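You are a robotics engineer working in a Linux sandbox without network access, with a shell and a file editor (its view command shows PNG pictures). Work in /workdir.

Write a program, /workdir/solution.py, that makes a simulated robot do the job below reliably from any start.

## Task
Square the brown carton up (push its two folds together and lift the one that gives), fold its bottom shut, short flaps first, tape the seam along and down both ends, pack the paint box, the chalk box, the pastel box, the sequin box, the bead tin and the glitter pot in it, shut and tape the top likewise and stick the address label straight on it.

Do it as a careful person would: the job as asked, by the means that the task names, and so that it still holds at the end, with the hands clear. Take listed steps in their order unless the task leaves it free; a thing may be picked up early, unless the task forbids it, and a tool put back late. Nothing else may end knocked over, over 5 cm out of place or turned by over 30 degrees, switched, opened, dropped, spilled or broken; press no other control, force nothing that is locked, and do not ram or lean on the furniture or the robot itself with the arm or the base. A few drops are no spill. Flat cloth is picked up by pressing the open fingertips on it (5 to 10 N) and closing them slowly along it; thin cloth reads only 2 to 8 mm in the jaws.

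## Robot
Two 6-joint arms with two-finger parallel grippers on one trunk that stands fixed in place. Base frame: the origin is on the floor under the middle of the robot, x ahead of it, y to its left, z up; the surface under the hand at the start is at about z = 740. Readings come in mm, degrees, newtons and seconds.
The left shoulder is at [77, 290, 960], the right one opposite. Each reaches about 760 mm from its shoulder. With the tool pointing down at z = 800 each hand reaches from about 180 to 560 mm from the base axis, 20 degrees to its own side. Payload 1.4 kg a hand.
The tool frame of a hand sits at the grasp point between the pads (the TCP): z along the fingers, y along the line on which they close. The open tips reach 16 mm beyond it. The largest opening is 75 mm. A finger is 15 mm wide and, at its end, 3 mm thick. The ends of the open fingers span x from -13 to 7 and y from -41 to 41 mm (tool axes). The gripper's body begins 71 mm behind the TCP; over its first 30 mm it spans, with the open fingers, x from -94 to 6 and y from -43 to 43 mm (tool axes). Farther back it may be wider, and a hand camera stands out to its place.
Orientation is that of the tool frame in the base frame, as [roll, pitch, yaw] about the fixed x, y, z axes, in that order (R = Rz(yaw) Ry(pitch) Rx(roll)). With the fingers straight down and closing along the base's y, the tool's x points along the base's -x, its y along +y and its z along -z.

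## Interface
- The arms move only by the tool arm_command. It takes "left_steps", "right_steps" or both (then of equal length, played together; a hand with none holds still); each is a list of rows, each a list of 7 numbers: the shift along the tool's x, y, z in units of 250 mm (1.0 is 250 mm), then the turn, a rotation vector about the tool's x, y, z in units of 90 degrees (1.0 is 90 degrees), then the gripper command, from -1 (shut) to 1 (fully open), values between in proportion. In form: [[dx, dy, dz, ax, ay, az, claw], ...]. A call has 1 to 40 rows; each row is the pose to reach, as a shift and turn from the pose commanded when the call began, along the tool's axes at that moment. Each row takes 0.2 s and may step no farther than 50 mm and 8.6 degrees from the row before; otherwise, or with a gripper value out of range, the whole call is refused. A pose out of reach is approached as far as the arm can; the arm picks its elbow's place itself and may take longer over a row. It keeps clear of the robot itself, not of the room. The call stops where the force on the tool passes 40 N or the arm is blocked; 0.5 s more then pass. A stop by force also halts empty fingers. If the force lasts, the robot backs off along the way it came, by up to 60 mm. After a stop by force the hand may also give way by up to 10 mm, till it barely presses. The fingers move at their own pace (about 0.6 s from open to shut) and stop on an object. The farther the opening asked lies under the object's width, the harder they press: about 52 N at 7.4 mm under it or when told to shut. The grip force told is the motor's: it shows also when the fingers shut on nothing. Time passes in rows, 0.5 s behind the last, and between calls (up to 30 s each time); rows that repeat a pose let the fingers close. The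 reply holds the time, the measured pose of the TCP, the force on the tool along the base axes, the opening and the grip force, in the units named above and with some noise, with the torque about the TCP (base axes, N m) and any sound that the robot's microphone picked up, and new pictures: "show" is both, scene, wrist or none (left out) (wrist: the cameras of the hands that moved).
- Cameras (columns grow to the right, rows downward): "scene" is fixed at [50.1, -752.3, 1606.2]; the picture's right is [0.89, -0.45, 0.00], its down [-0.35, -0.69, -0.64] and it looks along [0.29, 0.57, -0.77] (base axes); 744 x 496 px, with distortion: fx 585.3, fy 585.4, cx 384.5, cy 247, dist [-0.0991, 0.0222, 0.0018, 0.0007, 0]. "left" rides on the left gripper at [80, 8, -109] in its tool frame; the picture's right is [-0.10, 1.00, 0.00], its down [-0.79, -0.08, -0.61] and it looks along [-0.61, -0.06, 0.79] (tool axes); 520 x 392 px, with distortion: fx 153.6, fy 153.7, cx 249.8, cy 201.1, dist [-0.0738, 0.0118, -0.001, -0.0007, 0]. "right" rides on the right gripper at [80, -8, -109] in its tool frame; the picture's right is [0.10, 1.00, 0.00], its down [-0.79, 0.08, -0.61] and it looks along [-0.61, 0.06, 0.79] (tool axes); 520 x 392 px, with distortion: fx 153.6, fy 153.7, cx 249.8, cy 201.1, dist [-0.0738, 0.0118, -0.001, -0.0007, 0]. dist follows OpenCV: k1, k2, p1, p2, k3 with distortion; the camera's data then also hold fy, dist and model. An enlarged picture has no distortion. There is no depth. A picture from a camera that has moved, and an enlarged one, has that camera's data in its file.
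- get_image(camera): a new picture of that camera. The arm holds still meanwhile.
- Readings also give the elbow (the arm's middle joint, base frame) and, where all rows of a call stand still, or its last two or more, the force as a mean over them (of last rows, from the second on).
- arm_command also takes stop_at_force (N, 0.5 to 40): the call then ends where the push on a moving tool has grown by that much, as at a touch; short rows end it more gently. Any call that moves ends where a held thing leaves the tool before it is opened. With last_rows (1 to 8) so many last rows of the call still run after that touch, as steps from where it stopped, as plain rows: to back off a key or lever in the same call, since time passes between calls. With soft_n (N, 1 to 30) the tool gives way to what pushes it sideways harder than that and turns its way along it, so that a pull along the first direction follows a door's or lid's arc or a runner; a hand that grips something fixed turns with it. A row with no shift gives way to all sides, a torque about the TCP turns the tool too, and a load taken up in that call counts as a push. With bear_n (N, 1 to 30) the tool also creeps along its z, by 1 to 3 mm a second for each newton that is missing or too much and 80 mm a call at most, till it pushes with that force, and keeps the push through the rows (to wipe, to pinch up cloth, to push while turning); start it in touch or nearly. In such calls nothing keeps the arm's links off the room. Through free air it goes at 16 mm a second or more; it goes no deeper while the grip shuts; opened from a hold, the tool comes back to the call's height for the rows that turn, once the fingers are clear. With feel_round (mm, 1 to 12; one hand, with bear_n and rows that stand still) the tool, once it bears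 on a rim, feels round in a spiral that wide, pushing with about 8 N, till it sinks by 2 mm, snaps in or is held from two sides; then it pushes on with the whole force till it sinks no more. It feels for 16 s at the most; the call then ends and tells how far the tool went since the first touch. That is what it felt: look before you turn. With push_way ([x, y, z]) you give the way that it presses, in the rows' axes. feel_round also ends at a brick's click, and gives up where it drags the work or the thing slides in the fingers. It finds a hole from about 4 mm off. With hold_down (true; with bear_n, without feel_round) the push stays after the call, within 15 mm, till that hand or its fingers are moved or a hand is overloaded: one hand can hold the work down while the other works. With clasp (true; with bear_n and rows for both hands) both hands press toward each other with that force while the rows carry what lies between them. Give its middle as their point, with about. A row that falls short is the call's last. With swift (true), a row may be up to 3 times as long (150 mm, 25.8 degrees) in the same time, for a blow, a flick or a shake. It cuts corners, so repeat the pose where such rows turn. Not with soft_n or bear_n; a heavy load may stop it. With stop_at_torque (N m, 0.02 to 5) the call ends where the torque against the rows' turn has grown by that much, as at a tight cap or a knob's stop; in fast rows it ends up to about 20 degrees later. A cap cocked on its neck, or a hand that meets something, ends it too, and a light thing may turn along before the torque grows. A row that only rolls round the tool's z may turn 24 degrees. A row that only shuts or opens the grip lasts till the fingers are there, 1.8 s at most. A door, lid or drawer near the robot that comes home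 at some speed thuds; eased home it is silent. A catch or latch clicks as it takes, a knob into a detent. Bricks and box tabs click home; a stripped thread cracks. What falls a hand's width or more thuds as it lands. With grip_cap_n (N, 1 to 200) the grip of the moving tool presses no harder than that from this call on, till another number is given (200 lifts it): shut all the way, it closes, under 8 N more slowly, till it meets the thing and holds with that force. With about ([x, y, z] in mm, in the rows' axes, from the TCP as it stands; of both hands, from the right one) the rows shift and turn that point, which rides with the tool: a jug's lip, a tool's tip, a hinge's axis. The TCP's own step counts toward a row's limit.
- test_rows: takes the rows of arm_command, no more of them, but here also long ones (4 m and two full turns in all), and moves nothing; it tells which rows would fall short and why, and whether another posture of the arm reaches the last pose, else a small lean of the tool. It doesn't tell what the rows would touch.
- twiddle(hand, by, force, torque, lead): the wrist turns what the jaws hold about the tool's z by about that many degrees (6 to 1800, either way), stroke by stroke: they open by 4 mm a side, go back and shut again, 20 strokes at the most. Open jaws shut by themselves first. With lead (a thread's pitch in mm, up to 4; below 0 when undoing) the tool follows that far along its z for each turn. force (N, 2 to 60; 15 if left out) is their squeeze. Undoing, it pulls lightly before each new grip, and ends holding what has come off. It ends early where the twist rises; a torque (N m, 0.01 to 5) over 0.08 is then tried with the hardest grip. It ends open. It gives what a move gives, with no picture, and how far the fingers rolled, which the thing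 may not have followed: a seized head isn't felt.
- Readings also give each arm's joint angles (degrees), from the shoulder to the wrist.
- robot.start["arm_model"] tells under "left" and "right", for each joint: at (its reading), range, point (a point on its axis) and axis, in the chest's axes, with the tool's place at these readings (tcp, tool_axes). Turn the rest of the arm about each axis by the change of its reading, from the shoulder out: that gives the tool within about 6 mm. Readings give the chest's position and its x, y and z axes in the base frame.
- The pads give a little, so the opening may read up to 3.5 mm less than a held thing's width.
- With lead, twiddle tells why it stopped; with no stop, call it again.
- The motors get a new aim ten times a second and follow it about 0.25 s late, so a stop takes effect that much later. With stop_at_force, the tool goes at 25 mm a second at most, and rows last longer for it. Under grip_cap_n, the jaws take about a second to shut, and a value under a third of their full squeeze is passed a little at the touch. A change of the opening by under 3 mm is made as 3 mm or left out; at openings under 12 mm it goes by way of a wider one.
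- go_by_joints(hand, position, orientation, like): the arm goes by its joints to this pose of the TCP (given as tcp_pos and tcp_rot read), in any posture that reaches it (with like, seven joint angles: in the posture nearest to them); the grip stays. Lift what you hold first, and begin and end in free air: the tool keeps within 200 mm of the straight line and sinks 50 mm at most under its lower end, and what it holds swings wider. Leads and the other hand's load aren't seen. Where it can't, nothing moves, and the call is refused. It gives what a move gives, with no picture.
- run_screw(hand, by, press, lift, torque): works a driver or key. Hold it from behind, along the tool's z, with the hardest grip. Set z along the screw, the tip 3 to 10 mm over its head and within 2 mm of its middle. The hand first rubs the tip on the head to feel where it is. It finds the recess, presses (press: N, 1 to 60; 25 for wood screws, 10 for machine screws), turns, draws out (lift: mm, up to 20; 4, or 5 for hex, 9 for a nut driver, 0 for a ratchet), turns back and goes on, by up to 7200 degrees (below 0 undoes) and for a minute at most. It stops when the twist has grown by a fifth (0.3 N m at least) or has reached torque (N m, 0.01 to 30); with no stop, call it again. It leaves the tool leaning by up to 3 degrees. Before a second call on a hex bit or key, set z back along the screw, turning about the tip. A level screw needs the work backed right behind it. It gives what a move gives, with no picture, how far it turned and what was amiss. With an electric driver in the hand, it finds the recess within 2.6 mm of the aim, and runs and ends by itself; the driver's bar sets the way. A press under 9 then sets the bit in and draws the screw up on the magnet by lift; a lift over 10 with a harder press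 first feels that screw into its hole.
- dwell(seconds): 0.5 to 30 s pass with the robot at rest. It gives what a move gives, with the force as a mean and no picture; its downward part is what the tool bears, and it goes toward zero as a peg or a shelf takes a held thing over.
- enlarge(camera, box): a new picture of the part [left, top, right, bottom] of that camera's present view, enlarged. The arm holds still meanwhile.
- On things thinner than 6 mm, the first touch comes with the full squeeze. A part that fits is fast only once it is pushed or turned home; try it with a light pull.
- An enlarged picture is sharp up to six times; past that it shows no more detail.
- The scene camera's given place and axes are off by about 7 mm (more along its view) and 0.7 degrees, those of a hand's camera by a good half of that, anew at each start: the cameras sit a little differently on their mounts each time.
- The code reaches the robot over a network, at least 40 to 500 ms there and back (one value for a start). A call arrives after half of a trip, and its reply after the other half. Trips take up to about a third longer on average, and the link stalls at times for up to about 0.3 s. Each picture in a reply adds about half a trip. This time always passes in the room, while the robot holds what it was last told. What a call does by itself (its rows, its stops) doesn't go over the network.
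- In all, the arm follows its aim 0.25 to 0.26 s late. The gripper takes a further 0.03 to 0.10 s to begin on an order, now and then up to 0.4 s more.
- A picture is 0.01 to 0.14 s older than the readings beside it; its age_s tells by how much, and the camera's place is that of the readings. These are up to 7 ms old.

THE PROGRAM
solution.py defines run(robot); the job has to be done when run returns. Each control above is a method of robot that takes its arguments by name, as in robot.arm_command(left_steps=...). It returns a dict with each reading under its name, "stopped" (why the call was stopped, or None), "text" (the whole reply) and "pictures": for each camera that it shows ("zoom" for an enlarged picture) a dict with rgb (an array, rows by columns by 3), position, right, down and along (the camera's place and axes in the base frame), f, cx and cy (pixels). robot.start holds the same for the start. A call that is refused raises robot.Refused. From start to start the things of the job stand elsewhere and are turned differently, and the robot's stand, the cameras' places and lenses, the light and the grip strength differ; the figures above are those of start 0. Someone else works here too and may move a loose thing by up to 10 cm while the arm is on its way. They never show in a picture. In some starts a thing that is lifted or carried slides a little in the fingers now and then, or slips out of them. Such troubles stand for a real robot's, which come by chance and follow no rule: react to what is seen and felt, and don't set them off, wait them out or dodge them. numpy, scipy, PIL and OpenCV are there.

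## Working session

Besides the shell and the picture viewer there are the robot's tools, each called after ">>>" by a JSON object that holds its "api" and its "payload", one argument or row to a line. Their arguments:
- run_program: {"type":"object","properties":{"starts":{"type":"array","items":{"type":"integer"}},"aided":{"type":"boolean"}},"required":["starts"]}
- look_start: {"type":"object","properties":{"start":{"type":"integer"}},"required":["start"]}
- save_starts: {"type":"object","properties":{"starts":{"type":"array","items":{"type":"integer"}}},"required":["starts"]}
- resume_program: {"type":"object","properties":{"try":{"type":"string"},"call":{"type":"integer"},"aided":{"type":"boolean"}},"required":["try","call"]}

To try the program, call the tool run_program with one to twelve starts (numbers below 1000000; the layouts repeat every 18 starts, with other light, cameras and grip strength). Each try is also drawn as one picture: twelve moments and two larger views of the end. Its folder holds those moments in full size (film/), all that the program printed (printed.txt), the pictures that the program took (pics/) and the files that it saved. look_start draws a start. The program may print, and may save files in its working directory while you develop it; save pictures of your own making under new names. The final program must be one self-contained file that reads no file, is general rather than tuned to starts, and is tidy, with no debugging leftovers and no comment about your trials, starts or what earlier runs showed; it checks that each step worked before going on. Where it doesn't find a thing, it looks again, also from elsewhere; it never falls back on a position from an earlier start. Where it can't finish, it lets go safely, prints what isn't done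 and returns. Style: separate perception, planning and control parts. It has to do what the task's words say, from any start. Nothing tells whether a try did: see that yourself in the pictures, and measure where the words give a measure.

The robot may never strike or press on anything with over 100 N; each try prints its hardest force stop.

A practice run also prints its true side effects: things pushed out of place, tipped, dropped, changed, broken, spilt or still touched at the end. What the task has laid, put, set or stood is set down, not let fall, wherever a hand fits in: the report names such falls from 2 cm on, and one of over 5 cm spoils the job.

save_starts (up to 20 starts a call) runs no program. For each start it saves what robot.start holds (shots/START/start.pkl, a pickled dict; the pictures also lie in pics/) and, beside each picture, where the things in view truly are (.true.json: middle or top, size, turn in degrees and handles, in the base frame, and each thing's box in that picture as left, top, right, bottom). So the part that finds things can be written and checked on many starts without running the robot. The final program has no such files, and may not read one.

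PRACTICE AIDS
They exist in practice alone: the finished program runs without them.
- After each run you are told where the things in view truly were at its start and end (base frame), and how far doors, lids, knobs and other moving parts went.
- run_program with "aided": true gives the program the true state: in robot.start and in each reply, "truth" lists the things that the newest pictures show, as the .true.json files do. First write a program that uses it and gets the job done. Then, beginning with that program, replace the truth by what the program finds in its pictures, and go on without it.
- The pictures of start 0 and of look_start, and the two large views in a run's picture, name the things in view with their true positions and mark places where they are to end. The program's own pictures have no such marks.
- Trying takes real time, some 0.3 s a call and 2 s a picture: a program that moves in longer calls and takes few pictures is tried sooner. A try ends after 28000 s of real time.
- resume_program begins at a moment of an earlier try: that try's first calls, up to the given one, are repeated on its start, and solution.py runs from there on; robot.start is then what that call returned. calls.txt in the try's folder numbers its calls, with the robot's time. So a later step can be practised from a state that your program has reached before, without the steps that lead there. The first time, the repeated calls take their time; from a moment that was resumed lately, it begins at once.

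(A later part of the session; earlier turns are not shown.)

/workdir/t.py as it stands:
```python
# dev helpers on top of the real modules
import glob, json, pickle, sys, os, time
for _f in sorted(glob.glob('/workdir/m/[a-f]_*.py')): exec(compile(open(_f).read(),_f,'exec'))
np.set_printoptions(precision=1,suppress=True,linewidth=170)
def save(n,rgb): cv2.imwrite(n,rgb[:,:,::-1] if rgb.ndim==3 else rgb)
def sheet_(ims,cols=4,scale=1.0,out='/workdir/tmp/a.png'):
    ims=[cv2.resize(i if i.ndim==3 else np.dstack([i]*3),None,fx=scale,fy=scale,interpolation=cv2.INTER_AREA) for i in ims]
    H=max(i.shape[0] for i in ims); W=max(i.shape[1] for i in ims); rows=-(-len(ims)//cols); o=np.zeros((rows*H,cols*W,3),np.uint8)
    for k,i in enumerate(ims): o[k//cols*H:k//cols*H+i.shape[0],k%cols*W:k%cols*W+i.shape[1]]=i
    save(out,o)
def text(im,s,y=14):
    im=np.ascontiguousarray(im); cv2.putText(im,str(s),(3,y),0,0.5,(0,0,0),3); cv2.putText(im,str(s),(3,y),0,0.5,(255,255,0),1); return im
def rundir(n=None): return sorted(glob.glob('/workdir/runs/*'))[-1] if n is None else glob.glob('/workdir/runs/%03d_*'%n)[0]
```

View /workdir/tmp/a.png

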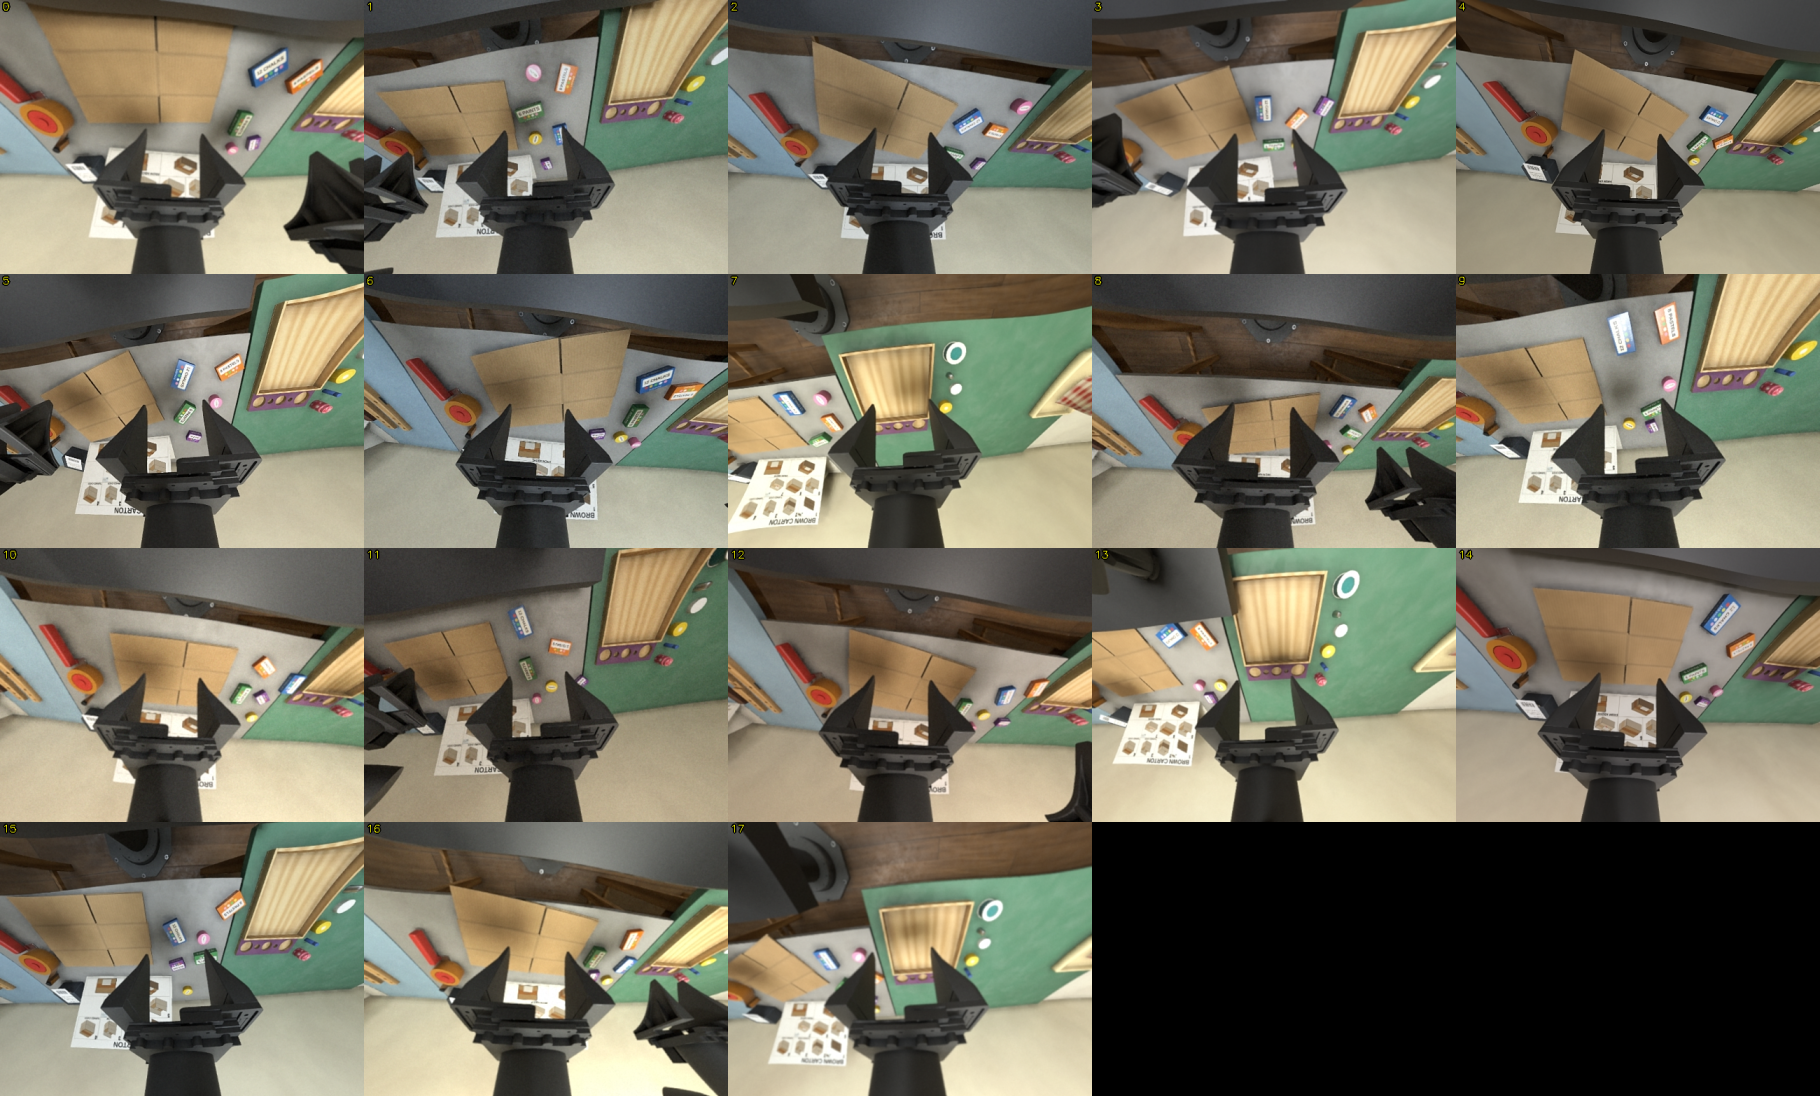

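```bash
cd /workdir && ls && wc -l m/*.py t.py src/*.py exp/c0.py exp/g0.py
```

```text
__pycache__
b
build.sh
dry.py
embed.py
exp
m
mont.py
opt.py
pics
py
runs
shots
show
solution.py
src
start0
t.py
tmp
tools.py
  147 m/a_geo.py
  146 m/b_body.py
   13 t.py
   33 src/body.py
   32 src/cam0.py
  149 src/ctl0.py
   45 src/dev.py
  141 src/kin.py
   22 src/vik.py
   84 exp/c0.py
   50 exp/g0.py
  862 total
```

```bash
cd /workdir && cat m/a_geo.py m/b_body.py t.py
```

```text
"""Squares a flat carton up, tapes its bottom, packs it, tapes its top and labels it, with two arms.

Parts: geometry, the robot's body, the things of the job, perception, planning, control, and the job itself.
Lengths are in mm, angles in degrees, forces in N; poses are 4 x 4 matrices in the base frame.
"""
import itertools
from collections import namedtuple

import cv2
import numpy as np
from scipy.optimize import least_squares
from scipy.spatial.transform import Rotation


class Trouble(Exception):
    """A step could not be done as planned."""


# ====================================================================================================== geometry
# Wherever it makes sense, these functions take stacks of angles, points and poses as well as single ones.
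EX, EY, EZ = np.eye(3)


def vec(*parts):
    return np.stack(np.broadcast_arrays(*parts), -1).astype(float)


def norm(v):
    return np.linalg.norm(v, axis=-1)


def unit(v):
    return np.asarray(v, float) / np.maximum(norm(v), 1e-9)[..., None]


def sin(degrees):
    return np.sin(np.radians(degrees))


def cos(degrees):
    return np.cos(np.radians(degrees))


def wrap(degrees, period=360.0):
    return (degrees + period / 2) % period - period / 2


def heading(v):
    return np.degrees(np.arctan2(v[..., 1], v[..., 0]))


def rot(axis, degrees):
    K = np.cross(np.eye(3), unit(axis))
    return np.eye(3) + np.multiply.outer(sin(degrees), K) + np.multiply.outer(1 - cos(degrees), K @ K)


def rotvec(R):
    return Rotation.from_matrix(R).as_rotvec(degrees=True)


def from_rotvec(degrees):
    return Rotation.from_rotvec(degrees, degrees=True).as_matrix()


def aim(z, x):
    """The orientation with this z axis and its x axis as near to x as can be."""
    z = unit(z)
    y = unit(np.cross(z, x))
    return np.stack(np.broadcast_arrays(np.cross(y, z), y, z), -1)


def pose(p=(0, 0, 0), R=np.eye(3)):
    T = np.zeros(np.broadcast_shapes(np.shape(p)[:-1], R.shape[:-2]) + (4, 4))
    T[..., :3, :3], T[..., :3, 3], T[..., 3, 3] = R, p, 1
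    return T


def level_pose(x, y, z, yaw):
    return pose(vec(x, y, z), rot(EZ, yaw))


def place_of(T):
    return T[..., :3, 3]


def yaw_of(T):
    return heading(T[..., :3, 0])


def rotate(T, v):
    return np.einsum('...ij,...j->...i', T[..., :3, :3], np.asarray(v, float))


def apply(T, points):
    return rotate(T, points) + place_of(T)


def apply_each(T, points):
    """Every pose of a stack applied to a list of points."""
    return np.asarray(points, float) @ np.swapaxes(T[..., :3, :3], -1, -2) + T[..., None, :3, 3]


def inv(T):
    R = np.swapaxes(T[..., :3, :3], -1, -2)
    return pose(-rotate(R, place_of(T)), R)


def shifted(T, d):
    return pose(place_of(T) + np.asarray(d, float), T[..., :3, :3])


def raised(T, height):
    return shifted(T, np.multiply.outer(height, EZ))


def turned(T, axis, degrees):
    """The pose turned about one of its own axes."""
    return T @ pose(R=rot(axis, degrees))


def between(A, B, share):
    turn = from_rotvec(np.multiply.outer(share, rotvec(A[:3, :3].T @ B[:3, :3])))
    return pose(place_of(A) + np.multiply.outer(share, place_of(B) - place_of(A)), A[:3, :3] @ turn)


def gap(A, B):
    """Distance and angle between poses."""
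    trace = np.einsum('...ij,...ij', A[..., :3, :3], B[..., :3, :3])
    return norm(place_of(A) - place_of(B)), np.degrees(np.arccos(np.clip((trace - 1) / 2, -1, 1)))


class Box(namedtuple('Box', 'frame half')):
    """A block, given by the pose of its middle and its half sizes."""

    @classmethod
    def spanning(cls, frame, low, high):
        low, high = np.asarray(low, float), np.asarray(high, float)
        return cls(frame @ pose((low + high) / 2), (high - low) / 2)

    def distance(self, points):
        d = np.abs((points - place_of(self.frame)) @ self.frame[:3, :3]) - self.half
        return norm(np.maximum(d, 0)) + np.minimum(d.max(-1), 0)

    def corners(self):
        return apply_each(self.frame, self.half * list(itertools.product((-1, 1), repeat=3)))


# ============================================================================================== the robot's body
HANDS = ('left', 'right')
SIDE = {'left': 1.0, 'right': -1.0}
OTHER = {'left': 'right', 'right': 'left'}
JOINT_RANGE = np.array([[-148, 173], [-88, 118], [2, 175], [-88, 88], [2, 178], [-118, 118]], float)
STIFFNESS = vec(80, 80, 80, 10, 10, 10)  # N m per radian
UPPER_ARM, FOREARM, WRIST, HAND = 264.0, vec(245, 0, 60), 74.0, vec(166.3, 0, -44)
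TOOL_AXES = np.array([[0, 0, 1], [0, 1, 0], [-1, 0, 0]], float)
LINK_MASSES = [(1, (0, 0, 132), 1.47), (2, (122, 0, 50), 0.98), (3, (50, 0, 10), 0.47), (4, (10, 0, 0), 0.4),
               (5, (70, 0, 0), 0.7)]  # link, centre, kg
FINGERTIP = vec(0, 0, 16)
FULL_OPENING = 75.0
TRUNK_BOXES = [Box.spanning(pose(), (-90, -425, 845), (140, 425, 893)), Box.spanning(pose(), (-95, -32, 893), (-25, 32, 1600))]


def shoulder(hand):
    return vec(60, 300 * SIDE[hand], 960)


def joint_axes(hand):
    s = SIDE[hand]
    return [-s * EZ, EY, EY, EY, s * EZ, -s * EX]


def link_frames(hand, q):
    """The frames of the six links and of the tool."""
    angles = np.moveaxis(q - vec(0, 0, 90, 0, 90, 0), -1, 0)
    origins = [shoulder(hand), 20 * EX, UPPER_ARM * EZ, FOREARM, WRIST * EX, np.zeros(3)]
    steps = [pose(origin, rot(axis, angle)) for origin, axis, angle in zip(origins, joint_axes(hand), angles)]
    return list(itertools.accumulate(steps + [pose(HAND, TOOL_AXES)], np.matmul))


def forward(hand, q):
    return link_frames(hand, q)[-1]


def joint_room(q):
    """Degrees left to the joints' ends and to the stretched elbow."""
    room = np.minimum(q - JOINT_RANGE[:, 0], JOINT_RANGE[:, 1] - q).min(-1)
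    return np.minimum(room, (q[..., 2] - heading(FOREARM[::2])) / 2)


def inverse(hand, T):
    """Joint angles for a tool pose, and the room that they leave (below zero: out of reach)."""
    s, fore = SIDE[hand], norm(FOREARM)
    R = T[..., :3, :3] @ TOOL_AXES.T
    wrist = place_of(T) - R @ HAND - shoulder(hand)
    azimuth = heading(wrist)
    R = rot(EZ, -azimuth) @ R
    pitch = np.arctan2(-R[..., 2, 0], R[..., 0, 0])
    x, z = norm(wrist[..., :2]) - 20 - WRIST * np.cos(pitch), wrist[..., 2] + WRIST * np.sin(pitch)
    stretch = (x * x + z * z - UPPER_ARM ** 2 - fore ** 2) / (2 * UPPER_ARM * fore)
    bend = np.arccos(np.clip(stretch, -1, 1))
    upper = np.degrees(np.arctan2(x, z) - np.arctan2(fore * np.sin(bend), UPPER_ARM + fore * np.cos(bend)))
    elbow = np.degrees(bend) + heading(FOREARM[::2])
    q = vec(-s * azimuth, upper, elbow, wrap(np.degrees(pitch) - upper - elbow + 90),
            90 + s * np.degrees(np.arcsin(np.clip(R[..., 1, 0], -1, 1))), -s * heading(R[..., 1, 1:] * (1, -1)))
    return q, np.minimum(joint_room(q), 60 * (1 - stretch))


def jacobian(hand, q, point=None, link=6):
    """Row j: how a point on a link (the TCP, if left out) moves and turns, in m and radians, for a radian of joint j."""
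    frames = link_frames(hand, q)
    point = apply(frames[link], np.zeros(3) if point is None else point)
    axes = np.stack([rotate(frame, axis) * (j <= link) for j, (frame, axis) in enumerate(zip(frames, joint_axes(hand)))], -2)
    levers = np.stack([point - place_of(frame) for frame in frames[:6]], -2) / 1000
    return np.concatenate([np.cross(axes, levers), axes], -1)


def gravity_torques(hand, q):
    return sum(-9.81 * mass * jacobian(hand, q, centre, link)[..., 2] for link, centre, mass in LINK_MASSES)


def point_stiffness(hand, q, point):
    """N per mm with which the soft joints hold a point of the tool in place."""
    J = jacobian(hand, q, point)[:, :3]
    return np.linalg.inv(J.T @ (J / STIFFNESS[:, None]) + 1e-3 * np.eye(3)) / 1000


def tool_axes(angles):
    """Tool orientation from the fingers' heading, downward pitch and roll (0: camera underneath)."""
    angles = np.asarray(angles, float)
    return rot(EZ, angles[..., 0]) @ rot(EY, angles[..., 1]) @ rot(EX, angles[..., 2]) @ TOOL_AXES


def tip_at(points, angles):
    """Tool poses with the fingertips at these points."""
    return pose(points, tool_axes(angles)) @ pose(-FINGERTIP)


def camera_mount(hand):
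    s = SIDE[hand]
    return pose((80, 8 * s, -109), aim(vec(-0.61, -0.06 * s, 0.79), vec(-0.1 * s, 1, 0)))


def hand_balls(opening):
    """The gripper as balls (x, y, z, radius) in the tool frame: fingertips first, the camera last."""
    finger = [(0.5, 1.5, 11, 5), (-5, 3, -2, 10), (-7, 6, -20, 14), (-28, 6, -23, 13), (-12, 8, -45, 19), (-45, 8, -42, 16),
              (-72, 8, -54, 13), (-45, 8, -62, 18), (-87, 8, -64, 11)]
    balls = [(x, s * (opening / 2 + y), z, r) for x, y, z, r in finger for s in (1, -1)]
    balls += [(x, y, -86, 17) for x in (-79, -44, -9) for y in (-28, 0, 28)]
    balls += [(-44, 0, z, 32) for z in (-112, -140, -168)] + [(18, 0, -122, 11), (48, 0, -122, 11), (85, 0, -122, 23)]
    return np.array(balls, float)


TIP_BALLS, CAMERA_BALLS, FOREARM_BALLS, UPPER_ARM_BALLS = 4, 3, 5, 4


def arm_balls(hand, q, carried):
    """Centres and radii of the balls that ride with the tool, then of the forearm's and the upper arm's."""
    frames = link_frames(hand, q)
    root, elbow, wrist = (place_of(frames[k])[..., None, :] for k in (1, 2, 3))
    fore = wrist + (elbow - wrist) * np.linspace(0, 1, FOREARM_BALLS)[:, None]
    upper = elbow + (root - elbow) * np.linspace(0.25, 1, UPPER_ARM_BALLS)[:, None]
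    centres = np.concatenate([apply_each(frames[-1], carried[:, :3]), fore, upper], -2)
    return centres, np.r_[carried[:, 3], [45.0] * (FOREARM_BALLS + UPPER_ARM_BALLS)]


class Calibration:
    """How the true poses of tools and cameras differ from what the motors read."""
    SPREAD = np.r_[[4, 4, 4, 1, 1, 1], np.tile([1.2] * 6 + [2.5] * 3 + [0.3] * 3, 2)]

    def __init__(self, values=np.zeros(len(SPREAD))):
        self.values = values
        pivot = pose((0, 0, 960))
        self.trunk = pivot @ pose(values[:3], from_rotvec(values[3:6])) @ inv(pivot)
        own = dict(zip(HANDS, values[6:].reshape(2, 12)))
        self.offsets = {hand: v[:6] for hand, v in own.items()}
        self.mounts = {hand: pose(v[6:9], from_rotvec(v[9:])) for hand, v in own.items()}

    @staticmethod
    def sag(hand, q):
        """Bending and play of the joints under the arm's own weight."""
        torques = gravity_torques(hand, q)
        return vec(0, 0.02, 0.04, 0.05, 0, 0) * torques + vec(0, 0.1, 0.1, 0.15, 0.36, 0) * np.tanh(torques / 0.1)

    def tool(self, hand, q, sag=None):
        """The true tool pose at these joint readings."""
        return self.trunk @ forward(hand, q + self.offsets[hand] + (self.sag(hand, q) if sag is None else sag))

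    def readings(self, hand, T):
        """The joint readings at which the tool truly has this pose, and the room that they leave."""
        q, room = inverse(hand, inv(self.trunk) @ T)
        return q - self.offsets[hand] - self.sag(hand, q), room


# dev helpers on top of the real modules
import glob, json, pickle, sys, os, time
for _f in sorted(glob.glob('/workdir/m/[a-f]_*.py')): exec(compile(open(_f).read(),_f,'exec'))
np.set_printoptions(precision=1,suppress=True,linewidth=170)
def save(n,rgb): cv2.imwrite(n,rgb[:,:,::-1] if rgb.ndim==3 else rgb)
def sheet_(ims,cols=4,scale=1.0,out='/workdir/tmp/a.png'):
    ims=[cv2.resize(i if i.ndim==3 else np.dstack([i]*3),None,fx=scale,fy=scale,interpolation=cv2.INTER_AREA) for i in ims]
    H=max(i.shape[0] for i in ims); W=max(i.shape[1] for i in ims); rows=-(-len(ims)//cols); o=np.zeros((rows*H,cols*W,3),np.uint8)
    for k,i in enumerate(ims): o[k//cols*H:k//cols*H+i.shape[0],k%cols*W:k%cols*W+i.shape[1]]=i
    save(out,o)
def text(im,s,y=14):
    im=np.ascontiguousarray(im); cv2.putText(im,str(s),(3,y),0,0.5,(0,0,0),3); cv2.putText(im,str(s),(3,y),0,0.5,(255,255,0),1); return im
def rundir(n=None): return sorted(glob.glob('/workdir/runs/*'))[-1] if n is None else glob.glob('/workdir/runs/%03d_*'%n)[0]
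```

```bash
cd /workdir && cat src/ctl0.py src/dev.py src/cam0.py
```

```text
# ------------------------------------------------------------------- control
LINK_MASSES = [(1, (0, 0, 132), 1.47), (2, (122, 0, 50), 0.98), (3, (50, 0, 10), 0.47), (4, (10, 0, 0), 0.4), (5, (70, 0, 0), 0.7)]


def gravity_torques(hand, q):
    frames, s = link_frames(hand, q), SIDE[hand]
    axes = [-s * EZ, EY, EY, EY, s * EZ, -s * EX]
    torques = np.zeros(6)
    for link, centre, mass in LINK_MASSES:
        p = apply(frames[link], centre)
        for j in range(link + 1):
            a, r = frames[j][:3, :3] @ axes[j], p - frames[j][:3, 3]
            torques[j] += 9.81e-3 * mass * (a[1] * r[0] - a[0] * r[1])
    return torques


STIFFNESS = vec(80, 80, 80, 10, 10, 10)


def jacobian(hand, q):
    """Row j: the tool's motion (m, rad) for a radian of joint j."""
    frames, s = link_frames(hand, q), SIDE[hand]
    axes = np.array([f[:3, :3] @ a for f, a in zip(frames, [-s * EZ, EY, EY, EY, s * EZ, -s * EX])])
    arms = np.array([frames[-1][:3, 3] - f[:3, 3] for f in frames[:6]]) / 1000
    return np.hstack([np.cross(axes, arms), axes])


TRUNK = pose((19.0, -0.9, -2.8), from_rotvec((0.02, -0.69, 0.28)))


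class ArmModel:
    def __init__(self, hand):
        self.hand, self.offset, self.mount = hand, np.zeros(6), np.eye(4)

    def error(self, q):
        t = gravity_torques(self.hand, q)
        return self.offset + vec(0, 0.02, 0.04, 0.05, 0, 0) * t + vec(0, 0.1, 0.1, 0.15, 0.36, 0) * np.tanh(t / 0.1)

    def to_true(self, T):
        q, _ = inverse(self.hand, T)
        return TRUNK @ (T if q is None else forward(self.hand, q + self.error(q)))

    def to_reading(self, T):
        q, m = inverse(self.hand, T)
        if q is None: raise ValueError('out of reach %s' % T[:3, 3])
        return forward(self.hand, q - self.error(q))


class Rig:
    """The two arms: sends paths as rows and keeps track of what was commanded and read."""

    def __init__(self, robot):
        self.robot = robot; self.raw = {}
        self.read, self.q, self.force, self.opening, self.aimed = {}, {}, {}, {}, {}
        self.model = {h: ArmModel(h) for h in SIDE}
        dev_calibration(self)
        if 'left_tcp_pos' in robot.start: self.take(robot.start)
        else: self.opening = dict(left=0, right=0)
        self.aimed, self.cmd, self.push = dict(self.read), dict(self.raw), {h: np.zeros(6) for h in SIDE}
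        self.claw = {h: float(np.clip(self.opening[h] / 37.5 - 1, -1, 1)) for h in SIDE}
        robot.attach(self)

    def take(self, reply):
        self.reply = reply
        for h in SIDE:
            if h + '_tcp_pos' in reply:
                R = Rotation.from_euler('xyz', reply[h + '_tcp_rot'], degrees=True).as_matrix()
                self.raw[h] = pose(reply[h + '_tcp_pos'], R); self.read[h] = self.model[h].to_true(self.raw[h])
                self.q[h] = np.delete(reply[h + '_joint angles'], 2)
                self.force[h] = np.array(reply.get(h + '_mean force', reply[h + '_wrist_force']))
                self.opening[h] = reply[h + '_opening']
        return reply

    def command_for(self, hand, T, push):
        q, m = inverse(hand, inv(TRUNK) @ T)
        if q is None: raise ValueError('out of reach %s' % T[:3, 3])
        if m < 1: say('   !! margin', hand, m, q)
        return forward(hand, q - self.model[hand].error(q) + np.degrees(jacobian(hand, q) @ push / STIFFNESS))

    def jump(self, hand, T):
        C = self.command_for(hand, T, np.zeros(6))
        rpy = Rotation.from_matrix(C[:3, :3]).as_euler('xyz', degrees=True)
        self.take(self.robot.go_by_joints(hand=hand, position=C[:3, 3].tolist(), orientation=rpy.tolist()))
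        self.aimed[hand], self.cmd[hand], self.push[hand] = T, C, np.zeros(6)
        if self.reply['stopped']: self.aimed[hand], self.cmd[hand] = self.read[hand], self.raw[hand]; say('JUMP STOP', self.reply['stopped'])
        say('jump', hand, self.reply['stopped'], self.read[hand][:3, 3] - T[:3, 3])
        return self.reply

    def move(self, step=30.0, turn=7.0, hold=0, claw=None, **kw):
        paths = {h: kw.pop(h) for h in SIDE if h in kw}
        def norm(w):
            T, f = w if isinstance(w, tuple) else (w, np.zeros(6))
            f = np.asarray(f, float)
            return T, (f if len(f) == 6 else np.r_[f, np.cross(T[:3, 2] * 0.014, f)])
        paths = {h: [(self.aimed[h], self.push[h])] + [norm(w) for w in (p if isinstance(p, list) else [p])] for h, p in paths.items()}
        if claw is not None:
            for h in paths:
                self.claw[h] = claw.get(h, self.claw[h]) if isinstance(claw, dict) else claw
        rows = {h: [] for h in paths}
        for k in range(1, len(next(iter(paths.values())))):
            gaps = [gap(p[k - 1][0], p[k][0]) for p in paths.values()] + [gap(self.cmd[h] if k == 1 else self.command_for(h, *p[k - 1]), self.command_for(h, *p[k])) for h, p in paths.items()]
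            n = int(max(max(d / step, a / turn) for d, a in gaps) + 0.999) or 1
            for h, p in paths.items():
                rows[h] += [(between(p[k - 1][0], p[k][0], i / n), p[k - 1][1] + (p[k][1] - p[k - 1][1]) * i / n) for i in range(1, n + 1)]
        for h in rows:
            rows[h] += rows[h][-1:] * hold
        total = len(next(iter(rows.values())))
        for first in range(0, total, 40):
            steps, cmds = {}, {}
            for h in rows:
                cmds[h] = [self.command_for(h, *w) for w in rows[h][first:first + 40]]
                local = [inv(self.cmd[h]) @ C for C in cmds[h]]
                steps[h + '_steps'] = [[*(D[:3, 3] / 250), *(rotvec(D[:3, :3]) / 90), self.claw[h]] for D in local]
            self.take(self.robot.arm_command(**steps, **kw))
            for h in rows:
                if self.reply['stopped']:
                    self.aimed[h], self.cmd[h], self.push[h] = self.read[h], self.raw[h], np.zeros(6)
                else:
                    (self.aimed[h], self.push[h]), self.cmd[h] = rows[h][first:first + 40][-1], cmds[h][-1]
            if self.reply['stopped']:
                break
        extra = [l for l in self.reply['text'].split('\n') if not l.startswith(('stops so far', 't:', 'left_', 'right_', 'chest', 'left joints', 'right joints'))]
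        for h in rows:
            G = rows[h][-1][0]
            say('move', self.robot.n(), h[0], self.read[h][:3, 3].round(), 'err', (self.read[h][:3, 3] - G[:3, 3]).round(), '%.0fd' % gap(self.read[h], G)[1], 'F', self.force[h], 'o', self.opening[h], extra or '')
        return self.reply

    def grip(self, hand, width, **kw):
        return self.move(**{hand: (self.aimed[hand], self.push[hand])}, claw=float(np.clip(width / 37.5 - 1, -1, 1)), hold=3, **kw)


    def look(self, cam, box=None, at=None, size=None, name=None):
        if at is not None:
            p = self.robot.start['pictures'][cam] if cam == 'scene' and 'scene' in self.robot.start['pictures'] else None
            if cam == 'scene':
                p = SCENE; T = pose(p['position'], aim(p['along'], p['right']))
            else:
                s = SIDE[cam]; p = dict(f=153.6, cx=250, cy=201); T = self.read[cam] @ pose((80, 8 * s, -109), aim(vec(-0.61, -0.06 * s, 0.79), vec(-0.1 * s, 1, 0)))
            c = apply(inv(T), at); u = c[:2] / c[2] * p['f'] + (p['cx'], p['cy']); r = size / 2 / c[2] * p['f']
            W, H = (744, 496) if cam == 'scene' else (520, 392)
            box = [max(0, u[0] - r), max(0, u[1] - r * H / W), min(W, u[0] + r), min(H, u[1] + r * H / W)]
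        if box is None: box = [0, 0, 744, 496] if cam == 'scene' else [0, 0, 520, 392]
        r = self.robot.enlarge(camera=cam, box=[int(b) for b in box]); v = View(r['pictures']['zoom'])
        if cam != 'scene': v.T = self.read[cam] @ inv(self.raw[cam]) @ v.T @ self.model[cam].mount
        self.n = getattr(self, 'n', 0) + 1
        name = 'v%02d_%s' % (self.n, name or cam)
        cv2.imwrite(name + '.png', v.rgb[:, :, ::-1]); pickle.dump((v.T, v.K, dict(self.read)), open(name + '.pkl', 'wb'))
        return v
import pickle, traceback, base64, zlib, copy
np.set_printoptions(precision=1,suppress=True,linewidth=170)
_logf=open('dev.txt','w')
def say(*a):
    print(*a,file=_logf,flush=True)
RESUME=None
class Rec:
    """dev only: records all calls."""
    def __init__(self, robot):
        self.robot=robot; self.start=robot.start; self.Refused=robot.Refused; self.log=[('start',{},self.strip(robot.start))]; self.states={}; self.rig=None
        self.base=RESUME[0] if RESUME else 0
    def n(self): return self.base+len(self.log)-1
    def strip(self,r):
        d={k:v for k,v in r.items() if k not in('pictures',)}
        d['pictures']={c:{k:v for k,v in p.items() if k!='rgb'} for c,p in (r.get('pictures') or {}).items()}
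        return d
    def snap(self):
        if self.rig: self.states[self.n()]=copy.deepcopy({k:getattr(self.rig,k) for k in ('aimed','cmd','push','claw','read','raw','q','force','opening','memo')})
    def attach(self,rig):
        self.rig=rig; rig.memo={}
        if RESUME: rig.__dict__.update(pickle.loads(zlib.decompress(base64.b64decode(RESUME[1]))))
    def __getattr__(self,name):
        f=getattr(self.robot,name)
        def g(**kw):
            self.snap(); r=f(**kw); self.log.append((name,kw,self.strip(r))); return r
        return g
    def save(self):
        self.snap(); pickle.dump(self.log,open('log.pkl','wb')); pickle.dump(self.states,open('states.pkl','wb'))
def run(robot):
    robot=Rec(robot)
    try: experiment(robot)
    except Exception: say(traceback.format_exc()); print('EXC',traceback.format_exc()[-400:])
    finally: robot.save()
def look_pose(hand,eye,target,roll=0):
    s=SIDE[hand]
    along=unit(np.array(target,float)-eye)
    best=None
    for r in range(-180,180,15):
        Rc=aim(along,rot(along,r)@np.cross(along,vec(0.01,0,1)))
        Ct=aim(vec(-0.61,-0.06*s,0.79),vec(-0.1*s,1,0))
        T=pose(eye,Rc)@inv(pose((80,8*s,-109),Ct))
        q,m=inverse(hand,T)
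        sc=min(m,15)-abs(wrap(r-roll))*0.05
        if best is None or sc>best[0]: best=(sc,T,m)
    return best[1],best[2]

class View:
    """A picture with its camera."""

    def __init__(self, picture, T=None):
        self.rgb = np.asarray(picture['rgb'], np.uint8)
        self.K = np.array([[picture['f'], 0, picture['cx']], [0, picture.get('fy', picture['f']), picture['cy']], [0, 0, 1.0]])
        self.T = pose(picture['position'], aim(picture['along'], picture['right'])) if T is None else T
        if picture.get('dist') is not None:
            self.rgb = cv2.undistort(self.rgb, self.K, np.asarray(picture['dist'], float))
        self.size = self.rgb.shape[1::-1]

    def project(self, points):
        c = apply(inv(self.T), points)
        z = np.where(c[..., 2:] > 1, c[..., 2:], np.nan)
        return c[..., :2] / z * self.K[[0, 1], [0, 1]] + self.K[:2, 2]

    def rays(self, pixels):
        xy = (np.asarray(pixels, float) - self.K[:2, 2]) / self.K[[0, 1], [0, 1]]
        return np.concatenate([xy, np.ones_like(xy[..., :1])], -1) @ self.T[:3, :3].T

    def on_plane(self, pixels, plane):
        d, o = self.rays(pixels), self.T[:3, 3]
        return o + d * (np.dot(plane[:3, 3] - o, plane[:3, 2]) / (d @ plane[:3, 2]))[..., None]

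    def flatten(self, plane, lo, hi, step=1.0, image=None):
        x, y = np.meshgrid(np.arange(lo[0], hi[0], step), np.arange(lo[1], hi[1], step))
        uv = np.nan_to_num(self.project(apply(plane, np.stack([x, y, 0 * x], -1))), nan=-9).astype(np.float32)
        return cv2.remap(self.rgb if image is None else image, uv, None, cv2.INTER_LINEAR)

def level(z):
    return pose((0, 0, z))
```

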